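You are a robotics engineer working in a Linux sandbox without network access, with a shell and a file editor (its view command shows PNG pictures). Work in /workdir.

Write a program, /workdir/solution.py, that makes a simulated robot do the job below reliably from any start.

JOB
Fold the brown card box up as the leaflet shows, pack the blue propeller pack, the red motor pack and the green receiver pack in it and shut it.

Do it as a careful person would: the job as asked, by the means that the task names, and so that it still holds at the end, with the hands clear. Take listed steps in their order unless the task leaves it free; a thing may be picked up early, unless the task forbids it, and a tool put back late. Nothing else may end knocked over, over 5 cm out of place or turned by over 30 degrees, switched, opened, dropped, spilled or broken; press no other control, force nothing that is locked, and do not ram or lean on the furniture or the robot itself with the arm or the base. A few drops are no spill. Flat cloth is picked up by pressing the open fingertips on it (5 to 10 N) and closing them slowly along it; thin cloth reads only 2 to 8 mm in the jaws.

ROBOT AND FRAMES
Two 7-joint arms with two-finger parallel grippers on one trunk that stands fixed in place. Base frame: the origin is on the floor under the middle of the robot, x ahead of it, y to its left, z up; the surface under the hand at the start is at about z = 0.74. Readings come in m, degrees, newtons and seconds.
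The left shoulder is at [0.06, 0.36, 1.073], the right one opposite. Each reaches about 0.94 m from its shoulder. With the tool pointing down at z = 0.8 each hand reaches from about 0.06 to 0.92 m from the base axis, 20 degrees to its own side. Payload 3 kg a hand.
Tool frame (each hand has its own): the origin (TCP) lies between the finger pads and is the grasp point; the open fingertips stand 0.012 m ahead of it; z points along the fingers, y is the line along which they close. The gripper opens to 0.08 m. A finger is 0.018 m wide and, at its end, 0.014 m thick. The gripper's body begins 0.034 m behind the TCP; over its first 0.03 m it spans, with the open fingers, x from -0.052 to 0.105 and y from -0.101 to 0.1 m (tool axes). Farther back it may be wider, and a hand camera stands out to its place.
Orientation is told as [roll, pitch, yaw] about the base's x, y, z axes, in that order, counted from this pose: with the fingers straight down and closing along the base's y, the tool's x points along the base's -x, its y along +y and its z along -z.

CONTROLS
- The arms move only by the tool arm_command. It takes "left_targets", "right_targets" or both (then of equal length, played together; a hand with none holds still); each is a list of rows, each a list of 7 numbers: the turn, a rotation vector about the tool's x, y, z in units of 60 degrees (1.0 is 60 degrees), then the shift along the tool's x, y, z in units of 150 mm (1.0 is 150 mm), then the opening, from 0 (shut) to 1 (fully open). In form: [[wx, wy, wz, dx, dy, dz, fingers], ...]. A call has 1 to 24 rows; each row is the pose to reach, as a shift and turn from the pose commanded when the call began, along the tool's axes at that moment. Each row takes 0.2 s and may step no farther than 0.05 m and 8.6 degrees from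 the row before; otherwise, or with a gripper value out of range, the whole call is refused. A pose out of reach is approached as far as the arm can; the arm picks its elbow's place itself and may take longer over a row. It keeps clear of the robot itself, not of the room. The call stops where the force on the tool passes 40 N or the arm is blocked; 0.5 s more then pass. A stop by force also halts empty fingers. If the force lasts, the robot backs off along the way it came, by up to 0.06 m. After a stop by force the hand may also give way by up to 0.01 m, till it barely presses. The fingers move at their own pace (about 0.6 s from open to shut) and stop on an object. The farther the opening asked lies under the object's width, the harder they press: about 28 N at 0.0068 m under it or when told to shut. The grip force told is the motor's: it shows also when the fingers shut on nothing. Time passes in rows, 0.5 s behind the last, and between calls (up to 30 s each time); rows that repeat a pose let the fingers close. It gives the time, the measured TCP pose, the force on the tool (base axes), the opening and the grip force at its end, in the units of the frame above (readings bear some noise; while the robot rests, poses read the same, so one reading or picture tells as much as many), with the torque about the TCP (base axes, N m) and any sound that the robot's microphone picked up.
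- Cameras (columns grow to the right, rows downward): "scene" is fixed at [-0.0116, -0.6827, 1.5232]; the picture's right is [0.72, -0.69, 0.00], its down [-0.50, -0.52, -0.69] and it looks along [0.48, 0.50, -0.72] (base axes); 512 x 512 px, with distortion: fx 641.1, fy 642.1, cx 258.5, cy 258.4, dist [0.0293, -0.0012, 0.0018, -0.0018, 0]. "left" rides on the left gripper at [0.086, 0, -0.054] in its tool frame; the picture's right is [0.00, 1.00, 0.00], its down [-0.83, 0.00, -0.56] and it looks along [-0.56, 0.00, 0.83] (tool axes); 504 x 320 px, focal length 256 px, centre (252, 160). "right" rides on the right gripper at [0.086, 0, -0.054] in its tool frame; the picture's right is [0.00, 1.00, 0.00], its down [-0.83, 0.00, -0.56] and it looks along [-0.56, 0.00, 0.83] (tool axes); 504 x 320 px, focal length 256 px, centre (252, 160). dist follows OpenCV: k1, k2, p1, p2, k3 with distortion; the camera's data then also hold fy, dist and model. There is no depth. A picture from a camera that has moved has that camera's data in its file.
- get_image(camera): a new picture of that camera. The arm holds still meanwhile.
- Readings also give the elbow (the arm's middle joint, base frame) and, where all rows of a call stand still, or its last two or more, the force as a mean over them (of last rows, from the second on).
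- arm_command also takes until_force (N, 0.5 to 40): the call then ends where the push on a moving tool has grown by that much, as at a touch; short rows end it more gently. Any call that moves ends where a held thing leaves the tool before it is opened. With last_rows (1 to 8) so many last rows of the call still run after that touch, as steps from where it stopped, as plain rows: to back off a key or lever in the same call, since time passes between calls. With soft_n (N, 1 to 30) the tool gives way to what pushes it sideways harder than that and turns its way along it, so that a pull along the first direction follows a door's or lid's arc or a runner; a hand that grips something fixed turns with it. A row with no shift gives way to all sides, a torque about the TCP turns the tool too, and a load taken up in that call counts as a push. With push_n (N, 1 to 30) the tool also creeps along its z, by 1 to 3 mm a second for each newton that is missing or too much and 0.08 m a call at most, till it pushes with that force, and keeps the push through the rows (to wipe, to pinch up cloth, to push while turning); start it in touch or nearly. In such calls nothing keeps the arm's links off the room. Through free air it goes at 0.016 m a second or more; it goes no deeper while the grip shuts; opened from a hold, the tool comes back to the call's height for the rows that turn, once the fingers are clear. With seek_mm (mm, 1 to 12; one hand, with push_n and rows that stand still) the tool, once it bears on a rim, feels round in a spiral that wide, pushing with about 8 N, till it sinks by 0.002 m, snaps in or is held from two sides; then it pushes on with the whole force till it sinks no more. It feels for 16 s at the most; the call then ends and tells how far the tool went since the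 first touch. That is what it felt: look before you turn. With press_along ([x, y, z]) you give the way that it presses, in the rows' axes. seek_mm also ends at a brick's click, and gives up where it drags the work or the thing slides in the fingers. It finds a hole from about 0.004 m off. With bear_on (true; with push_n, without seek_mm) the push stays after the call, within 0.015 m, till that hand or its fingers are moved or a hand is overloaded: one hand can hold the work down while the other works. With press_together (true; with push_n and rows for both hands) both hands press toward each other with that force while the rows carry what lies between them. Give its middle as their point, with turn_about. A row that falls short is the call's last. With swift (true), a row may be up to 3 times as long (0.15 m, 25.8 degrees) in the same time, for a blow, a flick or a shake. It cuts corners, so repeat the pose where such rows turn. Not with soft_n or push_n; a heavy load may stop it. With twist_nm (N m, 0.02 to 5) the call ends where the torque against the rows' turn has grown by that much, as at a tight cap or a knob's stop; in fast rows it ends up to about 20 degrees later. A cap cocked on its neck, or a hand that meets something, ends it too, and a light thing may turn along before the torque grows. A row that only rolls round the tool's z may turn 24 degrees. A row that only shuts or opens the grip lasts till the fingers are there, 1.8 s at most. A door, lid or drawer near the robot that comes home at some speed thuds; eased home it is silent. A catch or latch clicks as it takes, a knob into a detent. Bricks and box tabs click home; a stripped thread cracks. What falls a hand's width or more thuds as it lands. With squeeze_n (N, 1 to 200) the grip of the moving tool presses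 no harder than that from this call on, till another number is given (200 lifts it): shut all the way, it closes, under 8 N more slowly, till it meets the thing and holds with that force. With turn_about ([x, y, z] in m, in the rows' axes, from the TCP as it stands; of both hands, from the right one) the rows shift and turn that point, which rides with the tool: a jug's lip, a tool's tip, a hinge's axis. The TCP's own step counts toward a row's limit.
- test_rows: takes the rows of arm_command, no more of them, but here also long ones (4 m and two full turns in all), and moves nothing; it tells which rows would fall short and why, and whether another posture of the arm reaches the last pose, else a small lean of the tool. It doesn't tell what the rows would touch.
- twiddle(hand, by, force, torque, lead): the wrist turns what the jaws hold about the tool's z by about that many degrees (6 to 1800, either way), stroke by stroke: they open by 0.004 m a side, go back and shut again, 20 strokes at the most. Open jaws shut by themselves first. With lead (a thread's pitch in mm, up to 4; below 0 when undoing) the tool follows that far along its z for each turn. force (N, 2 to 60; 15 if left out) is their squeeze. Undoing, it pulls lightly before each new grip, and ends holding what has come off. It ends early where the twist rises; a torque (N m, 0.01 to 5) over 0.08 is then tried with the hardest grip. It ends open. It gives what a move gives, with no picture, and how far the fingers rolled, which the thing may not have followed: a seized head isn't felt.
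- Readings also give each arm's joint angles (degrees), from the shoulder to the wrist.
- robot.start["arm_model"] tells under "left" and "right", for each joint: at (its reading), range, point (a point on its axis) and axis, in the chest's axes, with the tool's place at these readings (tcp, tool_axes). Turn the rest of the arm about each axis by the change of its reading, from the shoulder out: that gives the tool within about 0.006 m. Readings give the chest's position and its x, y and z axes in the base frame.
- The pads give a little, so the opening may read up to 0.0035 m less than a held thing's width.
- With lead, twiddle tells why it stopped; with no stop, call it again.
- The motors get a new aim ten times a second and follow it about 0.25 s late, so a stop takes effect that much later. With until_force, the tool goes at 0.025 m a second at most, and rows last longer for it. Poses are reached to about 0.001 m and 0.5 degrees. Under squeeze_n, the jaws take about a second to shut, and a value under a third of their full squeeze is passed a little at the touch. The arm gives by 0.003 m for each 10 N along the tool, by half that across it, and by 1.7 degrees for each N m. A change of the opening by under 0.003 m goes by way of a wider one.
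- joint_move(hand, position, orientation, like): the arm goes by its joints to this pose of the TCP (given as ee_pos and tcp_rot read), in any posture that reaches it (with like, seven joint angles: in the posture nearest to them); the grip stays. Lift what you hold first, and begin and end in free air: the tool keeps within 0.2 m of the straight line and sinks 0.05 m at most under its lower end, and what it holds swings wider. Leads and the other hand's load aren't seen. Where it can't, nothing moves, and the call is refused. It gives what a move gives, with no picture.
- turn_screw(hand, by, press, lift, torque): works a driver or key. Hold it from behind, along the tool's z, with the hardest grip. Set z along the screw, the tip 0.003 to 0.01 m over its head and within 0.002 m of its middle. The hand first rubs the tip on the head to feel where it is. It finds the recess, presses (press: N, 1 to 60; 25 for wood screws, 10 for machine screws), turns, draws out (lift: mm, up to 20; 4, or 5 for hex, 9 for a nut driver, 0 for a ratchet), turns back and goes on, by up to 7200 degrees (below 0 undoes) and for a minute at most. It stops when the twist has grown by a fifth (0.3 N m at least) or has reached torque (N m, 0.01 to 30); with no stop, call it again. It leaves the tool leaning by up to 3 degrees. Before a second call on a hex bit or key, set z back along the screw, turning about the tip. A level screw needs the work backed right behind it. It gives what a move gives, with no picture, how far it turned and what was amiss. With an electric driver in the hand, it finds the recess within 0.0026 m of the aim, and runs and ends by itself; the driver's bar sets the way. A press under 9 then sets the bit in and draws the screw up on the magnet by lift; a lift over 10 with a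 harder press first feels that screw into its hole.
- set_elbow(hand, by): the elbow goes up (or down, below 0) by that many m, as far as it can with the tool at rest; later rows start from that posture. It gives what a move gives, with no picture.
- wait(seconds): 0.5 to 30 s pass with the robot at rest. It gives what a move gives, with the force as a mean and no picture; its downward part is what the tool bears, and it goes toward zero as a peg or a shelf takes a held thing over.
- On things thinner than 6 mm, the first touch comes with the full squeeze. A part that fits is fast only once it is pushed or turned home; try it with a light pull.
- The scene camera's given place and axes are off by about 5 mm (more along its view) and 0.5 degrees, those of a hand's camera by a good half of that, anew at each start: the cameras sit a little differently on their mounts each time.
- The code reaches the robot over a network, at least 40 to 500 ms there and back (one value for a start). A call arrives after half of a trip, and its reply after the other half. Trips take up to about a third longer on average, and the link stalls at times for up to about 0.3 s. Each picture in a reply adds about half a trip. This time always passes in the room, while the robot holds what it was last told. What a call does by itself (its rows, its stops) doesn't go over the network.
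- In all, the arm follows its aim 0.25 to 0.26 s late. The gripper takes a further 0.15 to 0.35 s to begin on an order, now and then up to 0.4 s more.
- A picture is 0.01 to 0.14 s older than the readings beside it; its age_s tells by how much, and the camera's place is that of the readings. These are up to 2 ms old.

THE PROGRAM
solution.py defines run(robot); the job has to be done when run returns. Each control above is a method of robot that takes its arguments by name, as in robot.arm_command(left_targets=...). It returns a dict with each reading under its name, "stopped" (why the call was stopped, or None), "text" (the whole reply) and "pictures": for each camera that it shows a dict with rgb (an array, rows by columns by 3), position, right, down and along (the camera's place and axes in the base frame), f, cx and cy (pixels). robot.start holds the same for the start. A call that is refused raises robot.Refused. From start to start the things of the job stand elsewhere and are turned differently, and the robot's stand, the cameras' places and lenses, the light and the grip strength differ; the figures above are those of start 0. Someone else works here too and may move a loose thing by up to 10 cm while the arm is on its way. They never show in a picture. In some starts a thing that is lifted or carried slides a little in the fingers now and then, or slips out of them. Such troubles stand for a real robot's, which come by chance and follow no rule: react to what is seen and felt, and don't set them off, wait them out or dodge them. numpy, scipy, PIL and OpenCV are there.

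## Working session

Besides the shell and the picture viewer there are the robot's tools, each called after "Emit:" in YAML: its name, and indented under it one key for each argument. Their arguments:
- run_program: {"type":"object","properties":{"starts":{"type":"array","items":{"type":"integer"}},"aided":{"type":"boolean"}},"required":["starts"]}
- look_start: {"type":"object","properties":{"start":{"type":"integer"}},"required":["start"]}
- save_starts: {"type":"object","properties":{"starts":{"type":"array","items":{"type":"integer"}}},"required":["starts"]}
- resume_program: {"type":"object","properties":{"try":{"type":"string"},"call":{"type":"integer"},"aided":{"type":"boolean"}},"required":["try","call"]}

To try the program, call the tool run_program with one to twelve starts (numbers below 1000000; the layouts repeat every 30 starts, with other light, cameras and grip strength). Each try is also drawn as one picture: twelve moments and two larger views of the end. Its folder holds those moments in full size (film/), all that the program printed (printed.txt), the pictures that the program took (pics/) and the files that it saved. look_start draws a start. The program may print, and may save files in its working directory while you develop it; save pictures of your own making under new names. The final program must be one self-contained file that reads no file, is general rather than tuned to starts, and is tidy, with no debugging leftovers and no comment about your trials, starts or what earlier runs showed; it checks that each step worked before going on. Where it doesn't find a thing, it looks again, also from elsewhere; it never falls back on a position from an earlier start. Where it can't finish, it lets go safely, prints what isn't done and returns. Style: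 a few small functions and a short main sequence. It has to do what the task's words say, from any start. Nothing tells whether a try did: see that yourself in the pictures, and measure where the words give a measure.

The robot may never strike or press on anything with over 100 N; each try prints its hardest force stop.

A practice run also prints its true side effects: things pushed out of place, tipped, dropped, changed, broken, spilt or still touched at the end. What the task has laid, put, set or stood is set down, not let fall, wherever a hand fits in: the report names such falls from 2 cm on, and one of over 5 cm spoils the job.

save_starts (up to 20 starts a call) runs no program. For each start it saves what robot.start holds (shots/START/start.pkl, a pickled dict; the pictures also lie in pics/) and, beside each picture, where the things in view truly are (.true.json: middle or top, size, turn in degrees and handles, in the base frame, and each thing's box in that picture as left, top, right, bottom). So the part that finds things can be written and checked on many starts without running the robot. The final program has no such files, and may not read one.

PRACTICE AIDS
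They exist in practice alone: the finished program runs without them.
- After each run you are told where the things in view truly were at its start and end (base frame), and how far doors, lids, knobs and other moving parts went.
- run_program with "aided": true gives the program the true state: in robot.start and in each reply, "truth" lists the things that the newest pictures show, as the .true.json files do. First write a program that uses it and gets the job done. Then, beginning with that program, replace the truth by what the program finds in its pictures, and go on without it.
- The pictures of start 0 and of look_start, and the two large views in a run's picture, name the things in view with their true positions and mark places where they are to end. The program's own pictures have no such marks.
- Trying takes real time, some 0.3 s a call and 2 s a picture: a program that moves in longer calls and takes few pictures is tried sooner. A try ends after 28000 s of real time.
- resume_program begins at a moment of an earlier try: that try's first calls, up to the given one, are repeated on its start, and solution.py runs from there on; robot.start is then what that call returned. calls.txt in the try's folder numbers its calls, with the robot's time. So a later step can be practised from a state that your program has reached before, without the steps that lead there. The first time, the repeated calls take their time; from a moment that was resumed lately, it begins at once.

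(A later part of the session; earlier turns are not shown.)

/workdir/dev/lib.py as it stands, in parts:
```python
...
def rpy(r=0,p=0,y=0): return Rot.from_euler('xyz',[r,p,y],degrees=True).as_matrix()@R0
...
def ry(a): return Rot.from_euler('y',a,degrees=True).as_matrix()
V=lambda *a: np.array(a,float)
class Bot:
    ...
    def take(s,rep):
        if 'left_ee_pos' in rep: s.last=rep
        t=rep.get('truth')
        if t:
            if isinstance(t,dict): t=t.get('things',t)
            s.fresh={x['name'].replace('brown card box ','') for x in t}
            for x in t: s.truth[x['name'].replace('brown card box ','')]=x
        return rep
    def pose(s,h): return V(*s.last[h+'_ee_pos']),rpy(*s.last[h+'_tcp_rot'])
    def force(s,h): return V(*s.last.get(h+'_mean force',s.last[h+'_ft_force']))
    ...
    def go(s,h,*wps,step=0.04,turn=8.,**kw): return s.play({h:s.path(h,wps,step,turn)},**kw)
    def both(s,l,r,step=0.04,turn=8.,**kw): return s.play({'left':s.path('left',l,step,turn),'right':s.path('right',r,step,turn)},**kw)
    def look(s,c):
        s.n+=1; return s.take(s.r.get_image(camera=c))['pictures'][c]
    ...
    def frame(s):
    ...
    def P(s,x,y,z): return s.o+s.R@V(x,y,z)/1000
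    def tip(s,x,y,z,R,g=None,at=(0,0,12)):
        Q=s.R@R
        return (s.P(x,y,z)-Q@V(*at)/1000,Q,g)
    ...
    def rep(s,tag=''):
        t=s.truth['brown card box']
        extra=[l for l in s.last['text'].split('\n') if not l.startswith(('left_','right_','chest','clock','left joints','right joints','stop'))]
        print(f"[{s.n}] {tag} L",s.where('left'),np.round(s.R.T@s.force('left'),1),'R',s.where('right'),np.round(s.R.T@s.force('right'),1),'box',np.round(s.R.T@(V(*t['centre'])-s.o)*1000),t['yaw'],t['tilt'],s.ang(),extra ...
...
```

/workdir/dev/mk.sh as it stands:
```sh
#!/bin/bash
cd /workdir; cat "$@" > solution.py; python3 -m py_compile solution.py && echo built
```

View /workdir/start0/pics/000_scene.png

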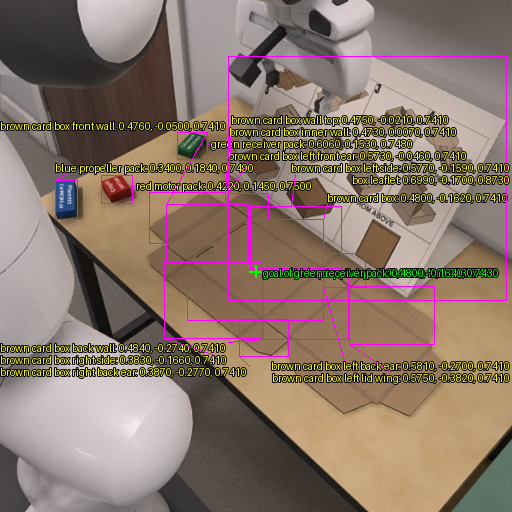

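```bash
cd /workdir; ls runs/016_start0 runs/016_start0/film runs/016_start0/pics; ls pics | head; python3 parts.py; cat shots/0/pics/000_scene.true.json | head -c 6000
```

```text
runs/016_start0:
calls.txt
film
film.png
printed.txt
solution.py

runs/016_start0/film:
00_10s.png
01_16s.png
02_16s.png
03_21s.png
04_26s.png
05_26s.png
06_32s.png
07_32s.png
08_39s.png
09_45s.png
10_45s.png
11_45s.png
m.png
r0.png
s0.png
left side        30 {'centre': array([-97. ,  -0.3,   0. ]), 'pivot': array([-71.5,  -0.2,   0. ]), 'axis': array([-0.,  1.,  0.]), 'so': array([90.,  0.,  0.])}
left back ear    30 {'centre': array([-97.3, 111.4,   0. ]), 'pivot': array([-98.,  83.,   0.]), 'axis': array([1., 0., 0.]), 'handle': array([-87.2, 133.5,   0. ]), 'so': array([90.,  0.,  0.])}
back wall        30 {'centre': array([ -0.3, 112.3,   0. ]), 'pivot': array([-0.3, 86.6,  0. ]), 'axis': array([1., 0., 0.]), 'so': array([90.,  0.,  0.])}
left front ear   22 {'centre': array([ -96.7, -112.6,    0. ]), 'pivot': array([-97.5, -83.5,   0. ]), 'axis': array([-1., -0.,  0.]), 'handle': array([ -86.4, -135.5,    0. ]), 'so': array([90.,  0.,  0.])}
inner wall       15 {'centre': array([   0.4, -169.6,    0. ]), 'pivot': array([   0.4, -144.4,    0. ]), 'axis': array([-1., -0.,  0.]), 'handle': array([   0.7, -186.6,    0. ]), 'so': array([90.,  0.,  0.])}
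front wall       22 {'centre': array([   0.4, -112.3,    0. ]), 'pivot': array([  0.2, -86.6,   0. ]), 'axis': array([-1., -0.,  0.]), 'so': array([90.,  0.,  0.])}
right side       19 {'centre': array([97.1,  0.2,  0. ]), 'pivot': array([71.5,  0.2,  0. ]), 'axis': array([ 0., -1.,  0.]), 'so': array([90.,  0.,  0.])}
wall top         17 {'centre': array([   0.5, -141.2,    0. ]), 'pivot': array([   0.5, -137.5,    0. ]), 'axis': array([-1., -0.,  0.]), 'so': array([90.,  0.,  0.])}
right back ear   22 {'centre': array([ 96.7, 111.9,   0. ]), 'pivot': array([97.6, 83.4,  0. ]), 'axis': array([1., 0., 0.]), 'handle': array([ 92.4, 133.9,   0. ]), 'so': array([90.,  0.,  0.])}
left lid wing    19 {'centre': array([-87.2, 222.3,   0. ]), 'pivot': array([-67.5, 219.1,   0. ]), 'axis': array([-0.,  1.,  0.]), 'handle': array([-102.7,  234. ,    0. ]), 'so': array([90.,  0.,  0.])}
                 2 {'centre': array([-339.2, -360.6,  409. ]), 'pivot': array([-341.2, -360.7,  409. ]), 'axis': array([-0.,  1.,  0.]), 'handle': array([-336.3, -360.5,  408. ]), 'so': array([-9.,  9.,  9.])}
right front ear  9 {'centre': array([  97.4, -112.2,    0. ]), 'pivot': array([ 97.9, -82.8,   0. ]), 'axis': array([-1., -0.,  0.]), 'handle': array([  92.8, -135. ,    0. ]), 'so': array([90.,  0.,  0.])}
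lid              19 {'centre': array([ -0.6, 219.2,   0. ]), 'pivot': array([ -0.3, 137.5,   0. ]), 'axis': array([1., 0., 0.]), 'so': array([90.,  0.,  0.])}
lid flap         5 {'centre': array([ -1. , 321.6,   0. ]), 'pivot': array([ -1. , 300.4,   0. ]), 'axis': array([1., 0., 0.]), 'handle': array([ -1.4, 335.3,   0. ]), 'so': array([90.,  0.,  0.])}
right lid wing   8 {'centre': array([ 86.3, 222.7,   0. ]), 'pivot': array([ 66.6, 219.5,   0. ]), 'axis': array([ 0., -1.,  0.]), 'handle': array([101.5, 234.7,   0. ]), 'so': array([90.,  0.,  0.])}
0 [([0.48, -0.162], -178.0), ([0.699, -0.17], -90.0)] [('b', [0.34, 0.184], -122.0), ('r', [0.422, 0.145], 77.0), ('g', [0.606, 0.153], 20.0)] []
1 [([0.411, -0.218], 171.0), ([0.699, -0.22], -90.0)] [('b', [0.533, 0.011], -88.0), ('r', [0.621, 0.11], 74.0), ('g', [0.472, 0.065], -75.0)] [('light switch', [0.786, 0.16, 1.15]), ('bearing carton', [0.733, -0.012, 1.243])]
2 [([0.43, 0.003], 156.0), ([0.699, -0.07], -90.0)] [('b', [0.381, 0.242], 68.0), ('r', [0.475, 0.25], -87.0), ('g', [0.629, 0.213], -129.0)] []
3 [([0.489, -0.171], 156.0), ([0.749, -0.163], -90.0)] [('b', [0.393, 0.143], -132.0), ('r', [0.453, 0.06], -4.0), ('g', [0.548, 0.127], 104.0)] [('label carton', [0.783, -0.225, 1.249]), ('lamp strip carton', [0.783, -0.317, 1.262])]
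4 [([0.468, -0.169], -168.0), ([0.749, -0.22], -90.0)] [('b', [0.471, 0.109], -59.0), ('r', [0.585, 0.13], 164.0), ('g', [0.589, 0.049], 128.0)] [('label carton', [0.783, -0.275, 1.249]), ('lens carton', [0.783, -0.191, 1.247])]
5 [([0.473, -0.14], 179.0), ([0.699, -0.17], -90.0)] [('b', [0.391, 0.129], -26.0), ('r', [0.551, 0.09], -56.0), ('g', [0.579, 0.172], -29.0)] []
6 [([0.482, -0.015], 162.0), ([0.749, -0.12], -90.0)] [('b', [0.401, 0.175], -174.0), ('r', [0.513, 0.232], 68.0), ('g', [0.673, 0.172], -143.0)] [('lens carton', [0.783, -0.091, 1.247])]
7 [([0.358, -0.147], -169.0), ([0.642, -0.232], -90.0)] [('b', [0.345, 0.102], 32.0), ('r', [0.434, 0.057], -14.0), ('g', [0.55, 0.115], -161.0)] [('label carton', [0.683, -0.225, 1.249])]
8 [([0.467, -0.104], -175.0), ([0.699, -0.12], -90.0)] [('b', [0.387, 0.23], 150.0), ('r', [0.593, 0.15], -180.0), ('g', [0.478, 0.168], 114.0)] [('lamp strip carton', [0.733, -0.267, 1.262]), ('connector carton', [0.733, -0.357, 1.24])]
9 [([0.502, -0.188], -177.0), ([0.749, -0.27], -90.0)] [('b', [0.666, 0.072], 75.0), ('r', [0.398, 0.059], 99.0), ('g', [0.561, 0.085], -19.0)] [('label carton', [0.783, -0.325, 1.249])]
10 [([0.391, -0.208], -174.0), ([0.635, -0.201], -90.0)] [('b', [0.362, 0.103], 23.0), ('r', [0.542, 0.076], -159.0), ('g', [0.574, 0.143], 0.0)] [('connector carton', [0.683, -0.407, 1.24])]
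11 [([0.471, -0.012], 173.0), ([0.749, -0.07], -90.0)] [('b', [0.431, 0.246], 149.0), ('r', [0.523, 0.285], -91.0), ('g', [0.609, 0.233], -31.0)] []
12 [([0.364, -0.151], -167.0), ([0.649, -0.22], -90.0)] [('b', [0.595, 0.117], -24.0), ('r', [0.38, 0.115], 64.0), ('g', [0.476, 0.095], -102.0)] [('label carton', [0.683, -0.275, 1.249])]
13 [([0.396, -0.158], 173.0), ([0.649, -0.22], -90.0)] [('b', [0.332, 0.1], -175.0), ('r', [0.425, 0.094], 38.0), ('g', [0.537, 0.042], 158.0)] []
14 [([0.474, -0.212], 176.0), ([0.749, -0.22], -90.0)] [('b', [0.404, 0.101], -74.0), ('r', [0.505, 0.095], 60.0), ('g', [0.622, 0.109], -169.0)] []
15 [([0.385, -0.247], 173.0), ([0.649, -0.27], -90.0)] [('b', [0.318, 0.078], 40.0), ('r', [0.305, -0.019], 68.0), ('g', [0.414, 0.064], -136.0)] []
16 [([0.412, -0.127], -180.0), ([0.65, -0.098], -90.0)] [('b', [0.366, 0.161], -96.0), ('r', [0.59, 0.17], 139.0), ('g', [0.495, 0.113], -55.0)] [('connector carton', [0.683, -0.357, 1.24])]
17 [([0.516, -0.153], -176.0), ([0.749, -0.17], -90.0)] [('b', [0.43, 0.125], -120.0), ('r', [0.622, 0.129], 34.0), ('g', [0.541, 0.142], -22.0)] []
18 [([0.354, -0.115], -173.0), ([0.649, -0.17], -90.0)] [('b', [0.585, 0.131], -56.0), ('r', [0.324, 0.141], -162.0), ('g', [0.423, 0.177], 54.0)] []
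19 [([0.511, -0.103], -166.0), ([0.799, -0.12], -90.0)] [('b', [0.508, 0.198], -68.0), ('r', [0.62, 0.12], 47.0), ('g', [0.65, 0.224], 140.0)] [('label carton', [0.833, -0.175, 1.249])]
20 [([0.521, -0.066], 177.0), ([0.749, -0.12], -90.0)] [('b', [0.441, 0.222], -28.0), ('r', [0.543, 0.202], 21.0), ('g', [0.697, 0.177], 95.0)] []
21 [([0.545, -0.087], -173.0), ([0.799, -0.17], -90.0)] [('b', [0.489, 0.167], 72.0), ('r', [0.595, 0.175], -23.0), ('g', [0.718, 0.115], -127.0)] []
22 [([0.466, -0.149], -166.0), ([0.75, -0.248], -90.0)] [('b', [0.423, 0.122], 79.0), ('r', [0.538, 0.129], 14.0), ('g', [0.645, 0.027], 81.0)] [('lens carton', [0.783, -0.191, 1.247])]
23 [([0.401, -0.066], -174.0), ([0.649, -0.12], -90.0)] [('b', [0.322, 0.223], -163.0), ('r', [0.407, 0.179], -102.0), ('g', [0.475, 0.204], 76.0)] [('light switch', [0.736, 0.26, 1.15])]
24 [([0.5, -0.171], 161.0), ([0.749, -0.22], -90.0)] [('b', [0.406, 0.07], 73.0), ('r', [0.489, 0.074], -103.0), ('g', [0.578, 0.103], -74.0)] [('label carton', [0.783, -0.275, 1.249]), ('lens carton', [0.783, -0.191, 1.247])]
25 [([0.498, -0.179], 167.0), ([0.749, -0.22], -90.0)] [('b', [0.423, 0.072], -144.0), ('r', [0.651, 0.061], -60.0), ('g', [0.533, 0.141], -84.0)] []
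26 [([0.44, -0.206], 165.0), ([0.699, -0.22], -90.0)] [('b', [0.53, 0.113], -64.0), ('r', [0.627, 0.075], 32.0), ('g', [0.351, 0.115], 41.0)] [('lens carton', [0.733, -0.191, 1.247])]
27 [([0.471, -0.251], -178.0), ([0.699, -0.27], -90.0)] [('b', [0.338, 0.022], -85.0), ('r', [0.464, -0.004], 157.0), ('g', [0.601, -0.003], -120.0)] [('bearing carton', [0.733, -0.062, 1.243]), ('label carton', [0.733, -0.325, 1.249])]
28 [([0.46, -0.112], 174.0), ([0.751, -0.156], -90.0)] [('b', [0.463, 0.225], 30.0), ('r', [0.473, 0.139], 149.0), ('g', [0.575, 0.101], 113.0)] []
29 [([0.458, -0.207], -174.0), ([0.701, -0.237], -90.0)] [('b', [0.398, 0.103], -32.0), ('r', [0.412, 0.029], -174.0), ('g', [0.527, 0.074], -71.0)] [('label carton', [0.733, -0.275, 1.249]), ('lens carton', [0.733, -0.191, 1.247])]
{"time_s": 0.0, "things": [{"name": "brown card box", "centre": [0.48, -0.162, 0.741], "size": [0.143, 0.173, 0.003], "yaw": -178.0, "tilt": 0, "foot_top_z": [0.74, 0.743], "box": [187, 219, 323, 320]}, {"name": "blue propeller pack", "centre": [0.34, 0.184, 0.749], "size": [0.084, 0.034, 0.018], "yaw": -122.0, "tilt": 0, "foot_top_z": [0.74, 0.758], "box": [55, 180, 77, 219]}, {"name": "brown card box inside", "top": [0.48, -0.164, 0.743], "size": [0.116, 0.136], "yaw": -178.0}, {"name": "red motor pack", "centre": [0.422, 0.145, 0.75], "size": [0.044, 0.04, 0.02], "yaw": 77.0, "tilt": 0, "foot_top_z": [0.74, 0.76], "box": [101, 175, 132, 203]}, {"name": "green receiver pack", "centre": [0.606, 0.153, 0.748], "size": [0.058, 0.034, 0.017], "yaw": 20.0, "tilt": 0, "foot_top_z": [0.74, 0.757], "box": [177, 132, 207, 159]}, {"name": "box leaflet", "centre": [0.699, -0.17, 0.873], "size": [0.42, 0.193, 0.265], "yaw": -90.0, "tilt": 0, "foot_top_z": [0.74, 1.005], "box": [228, 56, 506, 300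]}, {"name": "brown card box left side", "centre": [0.577, -0.159, 0.741], "moves": "turns", "axis": [0.04, -1.0, 0.0], "pivot": [0.551, -0.16, 0.741], "now": -0.0, "shut_open": [90.0, 0.0], "box": [250, 206, 341, 268]}, {"name": "brown card box left back ear", "centre": [0.581, -0.27, 0.741], "handles": [[0.571, -0.293, 0.741]], "moves": "turns", "axis": [-1.0, -0.04, 0.0], "pivot": [0.58, -0.242, 0.741], "now": 0.0, "shut_open": [90.0, 0.0], "box": [323, 253, 365, 287]}, {"name": "brown card box back wall", "centre": [0.484, -0.274, 0.741], "moves": "turns", "axis": [-1.0, -0.04, 0.0], "pivot": [0.483, -0.249, 0.741], "now": -0.0, "shut_open": [90.0, 0.0], "box": [263, 270, 348, 339]}, {"name": "brown card box left front ear", "centre": [0.573, -0.046, 0.741], "handles": [[0.561, -0.024, 0.741]], "moves": "turns", "axis": [1.0, 0.04, 0.0], "pivot": [0.574, -0.076, 0.741], "now": -0.0, "shut_open": [90.0, 0.0], "box": [228, 193, 268, 219]}, {"name": "brown card box inner wall", "centre": [0.473, 0.007, 0.741], "handles": [[0.473, 0.024, 0.741]], "moves": "turns", "axis": [1.0, 0.04, 0.0], "pivot": [0.474, -0.018, 0.741], "now": 0.0, "shut_open": [90.0, 0.0], "box": [149, 192, 225, 243]}, {"name": "brown card box front wall", "centre": [0.476, -0.05, 0.741], "moves": "turns", "axis": [1.0, 0.04, 0.0], "pivot": [0.477, -0.076, 0.741], "now": -0.0, "shut_open": [90.0, 0.0], "box": [166, 204, 248, 262]}, {"name": "brown card box right side", "centre": [0.383, -0.166, 0.741], "moves": "turns", "axis": [-0.04, 1.0, 0.0], "pivot": [0.408, -0.165, 0.741], "now": -0.0, "shut_open": [90.0, 0.0], "box": [164, 262, 261, 338]}, {"name": "brown card box wall top", "centre": [0.475, -0.021, 0.741], "moves": "turns", "axis": [1.0, 0.04, 0.0], "pivot": [0.475, -0.025, 0.741], "now": -0.0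, "shut_open": [90.0, 0.0], "box": [166, 204, 227, 245]}, {"name": "brown card box right back ear", "centre": [0.387, -0.277, 0.741], "handles": [[0.392, -0.299, 0.741]], "moves": "turns", "axis": [-1.0, -0.04, 0.0], "pivot": [0.385, -0.249, 0.741], "now": 0.0, "shut_open": [90.0, 0.0], "box": [239, 319, 288, 356]}, {"name": "brown card box left lid wing", "centre": [0.575, -0.382, 0.741], "handles": [[0.59, -0.393, 0.741]], "moves": "turns", "axis": [0.04, -1.0, 0.0], "pivot": [0.555, -0.379, 0.741], "now": 0.0, "shut_open": [90.0, 0.0], "box": [349, 286, 434, 344]}]}ls: cannot access 'runs/016_start0/pics': No such file or directory
```

View /workdir/runs/016_start0/film.png

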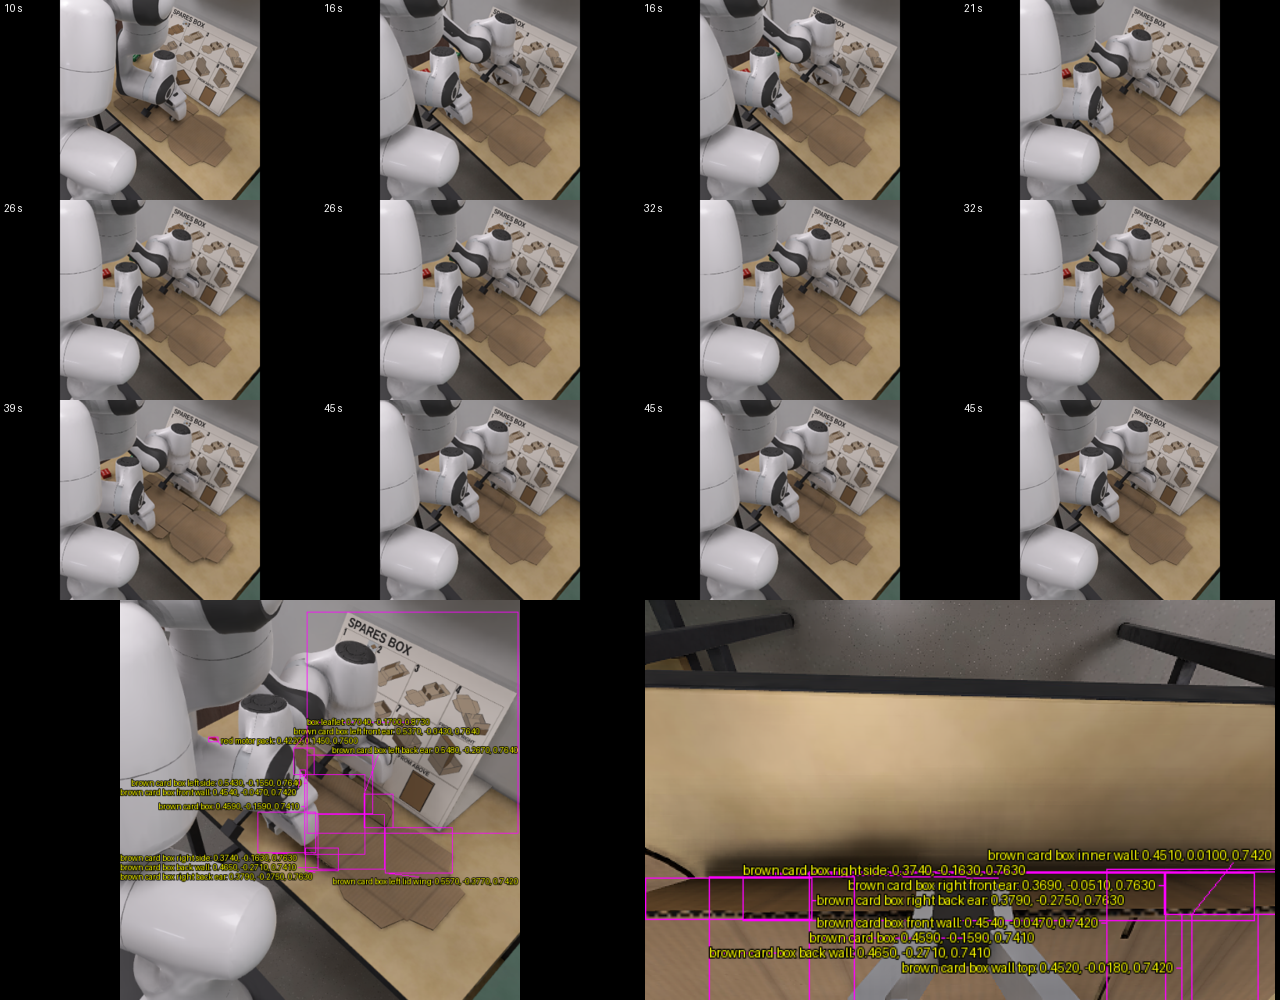

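```bash
cd /workdir; ls runs/003_start0/pics runs/004_start0/pics; cat dev/e1.py dev/e10.py
```

```text
runs/003_start0/pics:
000_left.json
000_left.png
000_right.json
000_right.png
000_scene.json
000_scene.png
002_right.json
002_right.png
004_right.json
004_right.png
007_right.json
007_right.png
009_right.json
009_right.png
011_right.json
011_right.png
015_left.json
015_left.png
016_right.json
016_right.png
017_scene.json
017_scene.png

runs/004_start0/pics:
000_left.json
000_left.png
000_right.json
000_right.png
000_scene.json
000_scene.png
002_right.json
002_right.png
003_scene.json
003_scene.png
022_right.json
022_right.png
023_left.json
023_left.png
024_scene.json
024_scene.png
def run(robot):
    import os,time
    print(os.getcwd(), [a for a in dir(robot) if not a.startswith('_')])
    b=Bot(robot)
    print(robot.start['truth'][:2])
    t=time.time()
    rep=b.go('right',(V(0.50,-0.17,1.0),rpy(0,-20,0)))
    print(time.time()-t,rep['text'],rep.keys(),rep['pictures'].keys())
    b.look('right')
    rep=b.go('right',(V(0.56,-0.10,0.96),rpy(0,34,0)))
    print(rep['text'])
    b.look('right')
    b.go('right',(V(0.54,-0.22,0.96),rpy(0,34,0)))
    b.look('right')
    b.go('right',(V(0.54,-0.38,0.96),rpy(0,34,0)))
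    b.look('right')
    b.go('right',(V(0.50,-0.05,0.88),rpy(0,34,0)))
    b.look('right')
    b.go('right',(V(0.40,-0.25,0.95),rpy(0,0,0)))
    b.both([(V(0.40,0.06,0.95),rpy(0,0,-90))],[(V(0.40,-0.10,0.95),rpy(0,0,90),0)])
    b.look('left');b.look('right');b.look('scene')
    print(b.last['text'])
    print(json.dumps(b.truth))
def run(robot):
    b=Bot(robot)
    b.frame(); print(b.o,b.a)
    b.rep('start'); p,Q=b.cmd['right']
    H=[(None,)]*2
    for k in range(1,9):
        b.go('right',(p+V(0,0,0.001*k),Q),*H); b.rep(f'{k}'); print('     ',b.truth['right side']['now'],b.last['right_tcp_rot'],b.last['right_wrist_torque'])
        if k==1: b.look('right')
```

```bash
cd /workdir; cat > dev/e15.py <<'E'
def run(robot):
    b=Bot(robot)
    b.look('scene'); b.look('right'); b.frame(); print(b.o,b.a); b.rep('start')
    RR=rpy(0,0,0); y=-10
    H=[(None,)]*2
    T=lambda s,x,z:b.tip(s*x,y,z,RR,0,(s*9,0,12))
    b.both([T(1,112,30)]+H,[T(-1,112,30)]+H,step=0.004); b.rep('rel')
    b.both([T(1,122,30)]+H,[T(-1,122,30)]+H,step=0.004); b.rep('rel')
    b.take(robot.wait(seconds=3)); b.rep('wait')
    for x in (95,88,82,77,73,68,64):
        b.both([T(1,x,30)]+H,[T(-1,x,30)]+H,step=0.004); b.rep(f'in {x}')
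        if x in(82,73,64):
            b.both([T(1,x+25,30)]+H,[T(-1,x+25,30)]+H,step=0.008); b.rep(f'  out')
    b.take(robot.wait(seconds=10)); b.rep('wait')
    b.look('scene')
E
dev/mk.sh dev/lib.py dev/e15.py
```

```text
built
```

Emit:
resume_program:
  try: "runs/016_start0"
  call: 27
  aided: true

```text
start 0: the program ran to its end; ended at 84 s after 17 calls; force stops 0; side effects: none; picture: runs/017_start0/film.png
truly, at the start (base frame, m): brown card box middle [0.48, -0.162, 0.741], turned -178.0 degrees; blue propeller pack middle [0.34, 0.184, 0.749], turned -122.0 degrees; brown card box inside top [0.48, -0.164, 0.743], turned -178.0 degrees; red motor pack middle [0.422, 0.145, 0.75], turned 77.0 degrees; green receiver pack middle [0.606, 0.153, 0.748], turned 20.0 degrees; box leaflet middle [0.699, -0.17, 0.873], turned -90.0 degrees; brown card box left side middle [0.577, -0.159, 0.741], turned to -0.0 degrees (shut 90.0, open 0.0); brown card box left back ear middle [0.581, -0.27, 0.741], turned to 0.0 degrees (shut 90.0, open 0.0); brown card box back wall middle [0.484, -0.274, 0.741], turned to -0.0 degrees (shut 90.0, open 0.0); brown card box left front ear middle [0.573, -0.046, 0.741], turned to -0.0 degrees (shut 90.0, open 0.0); brown card box inner wall middle [0.473, 0.007, 0.741], turned to 0.0 degrees (shut 90.0, open 0.0); brown card box front wall middle [0.476, -0.05, 0.741], turned to -0.0 degrees (shut 90.0, open 0.0); brown card box right side middle [0.383, -0.166, 0.741], turned to -0.0 degrees (shut 90.0, open 0.0); brown card box wall top middle [0.475, -0.021, 0.741], turned to -0.0 degrees (shut 90.0, open 0.0); brown card box right back ear middle [0.387, -0.277, 0.741], turned to 0.0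 degrees (shut 90.0, open 0.0); brown card box left lid wing middle [0.575, -0.382, 0.741], turned to 0.0 degrees (shut 90.0, open 0.0)
truly, at the end (base frame, m): brown card box middle [0.444, -0.162, 0.742], turned -176.0 degrees; blue propeller pack middle [0.34, 0.184, 0.749], turned -122.0 degrees; red motor pack middle [0.422, 0.145, 0.75], turned 77.0 degrees; green receiver pack middle [0.606, 0.153, 0.748], turned 20.0 degrees; brown card box right side middle [0.35, -0.168, 0.753], turned to 26.9 degrees (shut 90.0, open 0.0); brown card box left side middle [0.539, -0.156, 0.753], turned to 25.9 degrees (shut 90.0, open 0.0); brown card box left back ear middle [0.545, -0.267, 0.753], turned to 0.1 degrees (shut 90.0, open 0.0); brown card box right back ear middle [0.357, -0.279, 0.753], turned to 0.2 degrees (shut 90.0, open 0.0); brown card box right front ear middle [0.343, -0.055, 0.753], turned to 0.0 degrees (shut 90.0, open 0.0); brown card box left front ear middle [0.531, -0.044, 0.753], turned to -0.0 degrees (shut 90.0, open 0.0); brown card box back wall middle [0.451, -0.274, 0.742], turned to -0.0 degrees (shut 90.0, open 0.0); box leaflet middle [0.704, -0.17, 0.873], turned -90.0 degrees; brown card box front wall middle [0.437, -0.05, 0.742], turned to 0.1 degrees (shut 90.0, open 0.0); brown card box wall top middle [0.435, -0.021, 0.742], turned to -0.0 degrees (shut 90.0, open 0.0); brown card box inner wall middle [0.434, 0.008, 0.742], turned to -0.0 degrees (shut 90.0, open 0.0); brown card box left lid wing middle [0.545, -0.378, 0.742], turned to 0.1 degrees (shut 90.0, open 0.0)
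truly, parts that move: brown card box left side turns from 90 (shut) to 0 (open) degrees: -0 at the start, -0 to 61.9 on the way, 25.9 at the end; brown card box left back ear turns from 90 (shut) to 0 (open) degrees: 0 at the start, 0 to 0.1 on the way, 0.1 at the end; brown card box back wall turns from 90 (shut) to 0 (open) degrees: -0 at the start, -1.7 to 0.1 on the way, -0 at the end; brown card box left front ear turns from 90 (shut) to 0 (open) degrees: -0 at the start, -0 to -0 on the way, -0 at the end; brown card box inner wall turns from 90 (shut) to 0 (open) degrees: 0 at the start, 0 to 0 on the way, -0 at the end; brown card box front wall turns from 90 (shut) to 0 (open) degrees: -0 at the start, -0 to 0.1 on the way, 0.1 at the end; brown card box right side turns from 90 (shut) to 0 (open) degrees: -0 at the start, -0 to 56.8 on the way, 26.9 at the end; brown card box wall top turns from 90 (shut) to 0 (open) degrees: -0 at the start, -0 to -0 on the way, -0 at the end
[ 0.4592 -0.1594  0.74  ] 2.66169282826084
[2] start L [105.8  -9.7  40.2] [6.7 0.2 3.8] R [-108.2  -10.2   43.9] [-13.1  -1.   13.3] box [-0.  0.  1.] -177.0 0 ls=62 rs=57 
[3] rel L [120.   -9.8  30.5] [ 6.7 -0.6  4.3] R [-120.5  -10.7   27.5] [-9.6  0.8  4.9] box [4. 0. 1.] -177.0 0 ls=46 rs=30 
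[4] rel L [126.3 -10.8  27.1] [-0.2 -0.1 -0.2] R [-128.3   -9.9   26.5] [-0.2  0.2  0.4] box [-1. -1.  2.] -177.0 0 ls=30 rs=27 
[4] wait L [126.3 -10.8  27.1] [-0.1  0.   0. ] R [-128.3   -9.9   26.5] [-0.1 -0.1  0.1] box [-1. -1.  2.] -177.0 0 ls=30 rs=27 
[5] in 95 L [ 99.5 -10.6  26.5] [-0.4 -0.2  0.2] R [-101.4   -9.8   26.2] [ 0.2  0.2 -0.1] box [-15.  -2.   2.] -176.0 0 ls=27 rs=27 
[6] in 88 L [92.6 -9.9 26.4] [-0.3  0.2  0. ] R [-93.6 -10.   26.3] [ 0.2 -0.2  0.1] box [-15.  -2.   2.] -176.0 0 ls=27 rs=27 
[7] in 82 L [86.4 -9.6 26.9] [ 0.1 -0.2 -0.1] R [-87.6 -10.7  26.2] [-0.1  0.1  0.2] box [-15.  -2.   2.] -176.0 0 ls=27 rs=27 
[8]   out L [110.6  -9.8  26.4] [-0.1  0.2 -0. ] R [-112.3  -10.6   26.9] [ 0.1 -0.   0. ] box [-15.  -2.   2.] -176.0 0 ls=26 rs=27 
[9] in 77 L [ 81.5 -10.1  26.4] [-0.1  0.3 -0.1] R [-83.2 -10.6  26.6] [-0.1  0.1  0.3] box [-15.  -2.   2.] -176.0 0 ls=26 rs=27 
[10] in 73 L [78.7 -9.  27.2] [ 4.7 -1.  -0.6] R [-80.2 -10.3  26.8] [-4.7  1.1  0.6] box [-15.  -2.   2.] -176.0 0 ls=26 rs=27 
[11]   out L [102.6 -10.   26.6] [-0.1  0.  -0.1] R [-103.6   -9.7   26.9] [-0.4  0.1 -0.2] box [-15.  -2.   2.] -176.0 0 ls=26 rs=27 
[12] in 68 L [81.1 -9.9 26.2] [ 3.6 -0.1 -0.6] R [-78.4 -10.2  26.4] [-3.7  0.5  0.9] box [-15.  -2.   2.] -176.0 0 ls=26 rs=27 ['left hand out of reach, approached as far as the arm can: row 7 (row 7: the arm would meet the other arm; short by 0.004 m and 0.0 degrees)']
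  stop: row 2 (left hand): the arm was blocked (hand on the other arm); 
[13] in 64 L [80.6 -9.8 26.4] [-0.4 -0.3  0.5] R [-78.5  -9.8  26.7] [-0.7  1.  -0.1] box [-15.  -2.   2.] -176.0 0 ls=26 rs=27 
[14]   out L [ 97.5 -10.2  30.3] [0.4 0.2 0.3] R [-97.  -10.   30.1] [-0.1  0.3  0.4] box [-15.  -2.   2.] -176.0 0 ls=26 rs=27 
[14] wait L [ 97.5 -10.2  30.4] [ 0.  -0.1  0.1] R [-97.  -10.   30.1] [ 0. -0.  0.] box [-15.  -2.   2.] -176.0 0 ls=26 rs=27
```

```bash
cd /workdir; cat > dev/e16.py <<'E'
def run(robot):
    b=Bot(robot)
    b.look('scene'); b.frame(); print(b.o,b.a); b.rep('start')
    H=[(None,)]*2
    up=lambda h,d:(b.cmd[h][0]+V(0,0,d),None)
    b.both([up('left',.08)],[up('right',.08)])
    b.go('left',(V(0.45,0.2,0.95),rpy(0,0,0)))
    RR=rpy(0,0,90); y=0
    b.go('right',b.tip(-100,y,70,RR,0.7))
    b.look('right'); b.look('scene'); b.frame()
    b.go('right',b.tip(-100,y,12,RR,0.7),step=0.02); b.rep('down')
    b.go('right',*[b.tip(-100+28.5*k/10,y,11,RR,0.7*(1-k/10)) for k in range(1,11)],*H,*H); b.rep('pinched')
    print(b.last['right_gripper_width'],b.last['right_gripper_force'])
    b.go('right',b.tip(-71.5,y,11,RR,0.12),*H,*H); b.rep('open')
    b.go('right',b.tip(-71.5,y,32,RR,0.12),*H,step=0.01); b.rep('up')
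    b.go('right',b.tip(-71.5,y,32,RR,0),*H,*H); b.rep('pinch'); b.frame()
    def at(a,r=30.5,g=0):
        q=np.radians(a); return b.tip(-71.5-r*np.cos(q),y,1.5+r*np.sin(q),ry(a-90)@RR,g)
    cur=90
    def to(a):
        nonlocal cur
        b.go('right',*[at(x) for x in np.linspace(cur,a,int(abs(a-cur)/4)+2)[1:]],*H); cur=a
        log(a)
    def log(a):
        F=b.force('right'); T=V(*b.last['right_wrist_torque']); M=b.R.T@(T+np.cross(b.pose('right')[0]-b.P(-71.5,y,1.5),F))
        print(a,b.truth['right side']['now'],b.truth['brown card box']['tilt'],np.round(b.R.T@F,1),'M %.3f'%M[1],b.last['clock'])
    for a in(90,80,70,60,70,80,90,100,110,120,125):to(a)
    for k in range(4):
        b.take(robot.wait(seconds=3)); log(cur)
    for a in(115,105,95,85,75):to(a)
    b.go('right',at(75,g=0.8),*H,*H); b.rep('rel')
    b.take(robot.wait(seconds=10)); b.rep('wait')
E
dev/mk.sh dev/lib.py dev/e16.py; tail -3 runs/017_start0/calls.txt
```

```text
built
42 73.2 s arm_command
43 83.9 s wait
44 84.1 s get_image
```

Emit:
resume_program:
  try: "runs/017_start0"
  call: 33
  aided: true

```text
start 0: the program ran to its end; ended at 131 s after 33 calls; force stops 0; side effects: none; picture: runs/018_start0/film.png
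truly, at the start (base frame, m): brown card box middle [0.48, -0.162, 0.741], turned -178.0 degrees; blue propeller pack middle [0.34, 0.184, 0.749], turned -122.0 degrees; brown card box inside top [0.48, -0.164, 0.743], turned -178.0 degrees; red motor pack middle [0.422, 0.145, 0.75], turned 77.0 degrees; green receiver pack middle [0.606, 0.153, 0.748], turned 20.0 degrees; box leaflet middle [0.699, -0.17, 0.873], turned -90.0 degrees; brown card box left side middle [0.577, -0.159, 0.741], turned to -0.0 degrees (shut 90.0, open 0.0); brown card box left back ear middle [0.581, -0.27, 0.741], turned to 0.0 degrees (shut 90.0, open 0.0); brown card box back wall middle [0.484, -0.274, 0.741], turned to -0.0 degrees (shut 90.0, open 0.0); brown card box left front ear middle [0.573, -0.046, 0.741], turned to -0.0 degrees (shut 90.0, open 0.0); brown card box inner wall middle [0.473, 0.007, 0.741], turned to 0.0 degrees (shut 90.0, open 0.0); brown card box front wall middle [0.476, -0.05, 0.741], turned to -0.0 degrees (shut 90.0, open 0.0); brown card box right side middle [0.383, -0.166, 0.741], turned to -0.0 degrees (shut 90.0, open 0.0); brown card box wall top middle [0.475, -0.021, 0.741], turned to -0.0 degrees (shut 90.0, open 0.0); brown card box right back ear middle [0.387, -0.277, 0.741], turned to 0.0 degrees (shut 90.0, open 0.0); brown card box left lid wing middle [0.575, -0.382, 0.741], turned to 0.0 degrees (shut 90.0, open 0.0)
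truly, at the end (base frame, m): brown card box middle [0.466, -0.159, 0.741], turned -177.0 degrees; brown card box inside top [0.466, -0.16, 0.743], turned -177.0 degrees; red motor pack middle [0.422, 0.145, 0.75], turned 77.0 degrees; green receiver pack middle [0.606, 0.153, 0.748], turned 20.0 degrees; brown card box right side middle [0.388, -0.163, 0.766], turned to 74.9 degrees (shut 90.0, open 0.0); brown card box right back ear middle [0.394, -0.274, 0.766], turned to 0.1 degrees (shut 90.0, open 0.0); brown card box right front ear middle [0.383, -0.05, 0.766], turned to 0.0 degrees (shut 90.0, open 0.0); brown card box back wall middle [0.472, -0.271, 0.741], turned to -0.0 degrees (shut 90.0, open 0.0); brown card box front wall middle [0.461, -0.047, 0.742], turned to 0.2 degrees (shut 90.0, open 0.0); brown card box wall top middle [0.459, -0.018, 0.742], turned to -0.0 degrees (shut 90.0, open 0.0); brown card box left side middle [0.561, -0.154, 0.753], turned to 26.8 degrees (shut 90.0, open 0.0); brown card box inner wall middle [0.458, 0.011, 0.742], turned to 0.0 degrees (shut 90.0, open 0.0); brown card box left back ear middle [0.566, -0.266, 0.753], turned to 0.1 degrees (shut 90.0, open 0.0); brown card box left front ear middle [0.555, -0.042, 0.753], turned to -0.0 degrees (shut 90.0, open 0.0); brown card box right lid wing middle [0.391, -0.385, 0.742], turned to 0.3 degrees (shut 90.0, open 0.0); brown card box lid middle [0.477, -0.378, 0.741], turned to 0.0 degrees (shut 90.0, open 0.0)
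truly, parts that move: brown card box left side turns from 90 (shut) to 0 (open) degrees: -0 at the start, -0 to 61.9 on the way, 26.8 at the end; brown card box left back ear turns from 90 (shut) to 0 (open) degrees: 0 at the start, 0 to 0.1 on the way, 0.1 at the end; brown card box back wall turns from 90 (shut) to 0 (open) degrees: -0 at the start, -0 to 0.4 on the way, -0 at the end; brown card box left front ear turns from 90 (shut) to 0 (open) degrees: -0 at the start, -0 to -0 on the way, -0 at the end; brown card box inner wall turns from 90 (shut) to 0 (open) degrees: 0 at the start, 0 to 0 on the way, 0 at the end; brown card box front wall turns from 90 (shut) to 0 (open) degrees: -0 at the start, -0 to 0.3 on the way, 0.2 at the end; brown card box right side turns from 90 (shut) to 0 (open) degrees: -0 at the start, -0 to 126.4 on the way, 74.9 at the end; brown card box wall top turns from 90 (shut) to 0 (open) degrees: -0 at the start, -0 to -0 on the way, -0 at the end
[ 0.446  -0.1612  0.74  ] 3.298526309881595
[1] start L [113.  -10.4  26.5] [-0.1 -0.1 -0.2] R [-87.9  -7.6  26.3] [0.3 0.4 0.4] box [0. 0. 2.] -177.0 0 rs=27 ls=27 
[7] down L [ 23.  361.6 197.1] [-0.4 -0.4 -0.6] R [-99.2   0.1  12. ] [ 0.1 -1.2 -0.4] box [0. 0. 2.] -177.0 0 rs=27 ls=27 
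[8] pinched L [ 22.9 361.7 197.2] [-0.3  0.1  0. ] R [-70.6   0.8  17.2] [-5.1 -1.  18.3] box [33.  1.  1.] -177.0 0 rs=34 ls=27 
0.0202 28.5
[9] open L [ 23.1 361.7 197.1] [ 0.1 -0.  -0.2] R [-68.1   1.3  25.7] [ 0.7 -2.   9.7] box [32.  1.  1.] -177.0 0 rs=46 ls=27 
[10] up L [ 23.1 361.6 197. ] [ 0.   0.2 -0. ] R [-71.3  -1.   32.9] [ 0.1 -0.1  0.4] box [27. -0.  4.] -177.0 2 rs=50 ls=27 
[11] pinch L [ 23.1 361.7 197. ] [-0.  0.  0.] R [-70.4   0.3  35.9] [ 0.6 -0.2  4.3] box [19.  1.  1.] -177.0 0 rs=66 ls=27 
90 88.8 0 [-5.3 -5.6 20.9] M -0.149 76.3
80 79.7 0 [-6.1 -6.  21.4] M -0.135 78.1
70 68.5 0 [-7.8 -1.1 21.5] M -0.071 79.8
60 59.4 0 [-3.8 -1.3 12. ] M -0.073 81.6
70 69.2 0 [-3.8 -1.5 14.7] M -0.143 83.3
80 79.2 0 [-1.  -2.5 10.7] M -0.223 85.1
90 89.1 0 [ 1.  -0.1 11.9] M -0.182 86.8
100 98.6 0 [3.6 1.6 9.9] M -0.137 88.6
110 109.5 0 [ 3.2  0.8 10. ] M -0.200 90.3
120 120.8 0 [2.4 1.7 8. ] M -0.135 92.1
125 126.2 0 [1.9 1.1 7.5] M -0.118 93.6
125 126.2 0 [1.9 1.1 7.2] M -0.119 97.4
125 126.3 0 [1.9 0.9 7.2] M -0.142 101.1
125 126.3 0 [1.8 0.9 7.3] M -0.141 104.9
125 126.4 0 [1.8 0.9 7.1] M -0.132 108.6
115 116.9 0 [ 1.6 -0.7  9.6] M -0.042 110.4
105 107.3 0 [ 0.5 -0.5  9.7] M -0.049 112.2
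95 97.0 0 [-0.4 -1.7  9.3] M -0.062 113.9
85 87.3 0 [-2.1 -2.6 10.3] M 0.001 115.7
75 76.3 0 [-2.2 -2.1 10.1] M -0.050 117.4
[28] rel L [  3.2 360.8 197. ] [-0.  -0.1  0. ] R [-78.4   0.2  37.2] [-0. -0.  0.] box [1. 0. 1.] -177.0 0 rs=75 ls=27 
[28] wait L [  3.2 360.8 197. ] [0. 0. 0.] R [-78.4   0.1  37.2] [ 0.  -0.1  0. ] box [1. 0. 1.] -177.0 0 rs=75 ls=27
```

```bash
cd /workdir; cat > dev/e17.py <<'E'
def run(robot):
    b=Bot(robot)
    b.look('scene'); b.frame(); print(b.o,b.a); b.rep('start')
    H=[(None,)]*2
    RR=rpy(0,0,90); y=0
    def at(a,r=33,g=0,up=0):
        q=np.radians(a); return b.tip(-71.5-r*np.cos(q),y,1.5+up+r*np.sin(q),ry(a-90)@RR,g)
    def to(a,g=0,up=0):
        nonlocal cur
        b.go('right',*[at(x,g=g,up=up) for x in np.linspace(cur,a,int(abs(a-cur)/6)+2)[1:]],*H); cur=a
        log(a)
    def log(a):
        F=b.force('right'); T=V(*b.last['right_wrist_torque']); M=b.R.T@(T+np.cross(b.pose('right')[0]-b.P(-71.5,y,1.5),F))
        print(a,b.truth['right side']['now'],b.truth['brown card box']['tilt'],np.round(b.R.T@F,1),'M %.3f'%M[1],b.last['clock'])
    cur=75
    b.go('right',at(75,g=0.8)); b.go('right',at(75),*H,*H); log(75)
    for a in(75,85,95,105,115,125,115,105,95,85,75,65,55,65,75,85): to(a,up=3)
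    for A in (90,110,128):
        to(A); to(A-12); b.go('right',at(cur,g=0.5),*H,*H); log('open'); to(85,0.8); b.frame(); r=b.truth['right side']['now']; to(r,0.8); b.go('right',at(cur),*H,*H)
    b.go('right',at(cur,g=0.8),*H,*H)
    for k in range(3): b.take(robot.wait(seconds=10)); log('wait')
E
dev/mk.sh dev/lib.py dev/e17.py; tail -3 runs/018_start0/calls.txt
```

```text
built
64 117.4 s arm_command
65 120.3 s arm_command
66 131.1 s wait
```

Emit:
resume_program:
  try: "runs/018_start0"
  call: 65
  aided: true

```text
start 0: the program ran to its end; ended at 218 s after 41 calls; force stops 9, the hardest at 61 N; side effects: none; picture: runs/019_start0/film.png
truly, at the start (base frame, m): brown card box middle [0.48, -0.162, 0.741], turned -178.0 degrees; blue propeller pack middle [0.34, 0.184, 0.749], turned -122.0 degrees; brown card box inside top [0.48, -0.164, 0.743], turned -178.0 degrees; red motor pack middle [0.422, 0.145, 0.75], turned 77.0 degrees; green receiver pack middle [0.606, 0.153, 0.748], turned 20.0 degrees; box leaflet middle [0.699, -0.17, 0.873], turned -90.0 degrees; brown card box left side middle [0.577, -0.159, 0.741], turned to -0.0 degrees (shut 90.0, open 0.0); brown card box left back ear middle [0.581, -0.27, 0.741], turned to 0.0 degrees (shut 90.0, open 0.0); brown card box back wall middle [0.484, -0.274, 0.741], turned to -0.0 degrees (shut 90.0, open 0.0); brown card box left front ear middle [0.573, -0.046, 0.741], turned to -0.0 degrees (shut 90.0, open 0.0); brown card box inner wall middle [0.473, 0.007, 0.741], turned to 0.0 degrees (shut 90.0, open 0.0); brown card box front wall middle [0.476, -0.05, 0.741], turned to -0.0 degrees (shut 90.0, open 0.0); brown card box right side middle [0.383,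 -0.166, 0.741], turned to -0.0 degrees (shut 90.0, open 0.0); brown card box wall top middle [0.475, -0.021, 0.741], turned to -0.0 degrees (shut 90.0, open 0.0); brown card box right back ear middle [0.387, -0.277, 0.741], turned to 0.0 degrees (shut 90.0, open 0.0); brown card box left lid wing middle [0.575, -0.382, 0.741], turned to 0.0 degrees (shut 90.0, open 0.0)
truly, at the end (base frame, m): brown card box middle [0.5, -0.174, 0.742], turned 178.0 degrees; brown card box inside top [0.5, -0.176, 0.743], turned 178.0 degrees; red motor pack middle [0.422, 0.145, 0.75], turned 77.0 degrees; green receiver pack middle [0.606, 0.153, 0.748], turned 20.0 degrees; brown card box right side middle [0.404, -0.17, 0.748], turned to 14.3 degrees (shut 90.0, open 0.0); brown card box right back ear middle [0.4, -0.282, 0.748], turned to 0.5 degrees (shut 90.0, open 0.0); brown card box right front ear middle [0.408, -0.058, 0.748], turned to 0.0 degrees (shut 90.0, open 0.0); brown card box back wall middle [0.496, -0.286, 0.742], turned to 0.0 degrees (shut 90.0, open 0.0); brown card box front wall middle [0.504, -0.062, 0.742], turned to 0.1 degrees (shut 90.0, open 0.0); brown card box wall top middle [0.505, -0.033, 0.742], turned to -0.1 degrees (shut 90.0, open 0.0); brown card box inner wall middle [0.506, -0.004, 0.742], turned to -0.0 degrees (shut 90.0, open 0.0); brown card box left side middle [0.594, -0.177, 0.755], turned to 30.3 degrees (shut 90.0, open 0.0); brown card box right lid wing middle [0.405, -0.393, 0.742], turned to 1.0 degrees (shut 90.0, open 0.0); brown card box left back ear middle [0.59, -0.289, 0.754], turned to 0.0 degrees (shut 90.0, open 0.0); brown card box left front ear middle [0.597, -0.065, 0.755], turned to 1.1 degrees (shut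 90.0, open 0.0); brown card box lid middle [0.492, -0.393, 0.742], turned to -0.0 degrees (shut 90.0, open 0.0)
truly, parts that move: brown card box left side turns from 90 (shut) to 0 (open) degrees: -0 at the start, -0 to 43.3 on the way, 30.3 at the end; brown card box left back ear turns from 90 (shut) to 0 (open) degrees: 0 at the start, 0 to 0.1 on the way, 0 at the end; brown card box back wall turns from 90 (shut) to 0 (open) degrees: -0 at the start, -0.3 to 1.5 on the way, 0 at the end; brown card box left front ear turns from 90 (shut) to 0 (open) degrees: -0 at the start, -0.1 to 2.6 on the way, 1.1 at the end; brown card box inner wall turns from 90 (shut) to 0 (open) degrees: 0 at the start, 0 to 0 on the way, -0 at the end; brown card box front wall turns from 90 (shut) to 0 (open) degrees: -0 at the start, -0 to 1 on the way, 0.1 at the end; brown card box right side turns from 90 (shut) to 0 (open) degrees: -0 at the start, -0 to 42.1 on the way, 14.3 at the end; brown card box wall top turns from 90 (shut) to 0 (open) degrees: -0 at the start, -0.1 to -0 on the way, -0.1 at the end
[ 0.4836 -0.1584  0.74  ] 2.2501675810239874
[1] start L [-20.8 360.6 197.2] [-0.  -0.1 -0.2] R [-98.4  -0.6  33.6] [0.1 0.2 0.2] box [0. 0. 2.] -178.0 0 rs=23 ls=27 
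75 22.9 0 [ 0.  0. -0.] M -0.012 122.5
75 22.9 0 [-0.   0.4 -0.1] M 0.007 123.9
85 22.9 0 [-0.2 -0.1  0.1] M -0.027 125.6
95 22.9 0 [ 0.2  0.2 -0.2] M -0.012 127.1
105 22.9 0 [0.1 0.2 0.2] M -0.020 128.7
115 22.9 0 [-0.  -0.1 -0.5] M 0.059 130.2
125 22.9 0 [0. 0. 0.] M -0.011 131.8
115 22.9 0 [-0.1 -0.1 -0.4] M -0.038 133.3
105 22.9 0 [-0.2  0.1  0.1] M -0.037 134.9
95 22.9 0 [-0.2  0.1  0.1] M -0.022 136.4
85 22.9 0 [-0.  -0.3  0.3] M 0.021 138.0
75 22.9 0 [-0.1 -0.4  0.4] M -0.023 139.6
65 22.9 0 [0.  0.  0.7] M 0.012 141.2
55 22.9 0 [-0.5  0.2 -0.4] M -0.038 142.5
65 22.9 0 [0.1 0.1 0.2] M -0.021 144.0
75 22.9 0 [-0.4 -0.1 -0.1] M -0.026 145.6
85 22.9 0 [-0.3  0.4 -0.4] M 0.042 147.2
90 22.9 0 [ 0.2 -0.4 -0.1] M 0.017 148.6
78 22.9 0 [-0.1 -0.4  0.1] M -0.012 150.3
open 22.9 0 [-0.1  0.1  0. ] M -0.013 152.5
85 22.9 0 [-0.3  0.1 -0.2] M -0.026 154.0
  stop: row 9 (right hand): the force on the tool passed its limit at 61
22.9 20.8 0 [0.6 1.9 5.1] M 0.291 157.5
  stop: row 2 (right hand): the force on the tool passed its limit at 40
  stop: row 2 (right hand): the force on the tool passed its limit at 40
110 21.6 0 [ 0.8 -0.   0.4] M 0.153 159.6
98 25.2 0 [ 0.5 -0.1  0.1] M -0.007 163.7
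open 25.2 0 [-0.   0.1 -0.1] M 0.021 166.0
85 25.2 0 [-0.2  0.4  0.2] M 0.014 167.8
  stop: row 8 (right hand): the force on the tool passed its limit at 49
25.2 7.6 1 [-2.5 -0.1  1.8] M 0.111 170.2
  stop: row 2 (right hand): the force on the tool passed its limit at 40
  stop: row 2 (right hand): the force on the tool passed its limit at 40
128 15.4 1 [ 0.7 -0.7  0.5] M 0.044 172.2
116 14.2 0 [ 0.3 -0.1 -0.1] M 0.013 176.2
open 14.2 0 [ 0.1 -0.  -0. ] M -0.007 178.5
85 14.2 0 [-0.4 -0.1 -0.2] M -0.039 180.9
  stop: row 9 (right hand): the force on the tool passed its limit at 53
14.2 14.3 0 [-1.2  0.6  3.7] M 0.200 183.5
  stop: row 2 (right hand): the force on the tool passed its limit at 41
  stop: row 2 (right hand): the force on the tool passed its limit at 52
wait 14.3 0 [-0.2 -0.2  0.9] M 0.026 196.4
wait 14.3 0 [-0.2 -0.2  0.8] M 0.035 207.1
wait 14.3 0 [-0.2 -0.2  0.9] M 0.033 217.8
```

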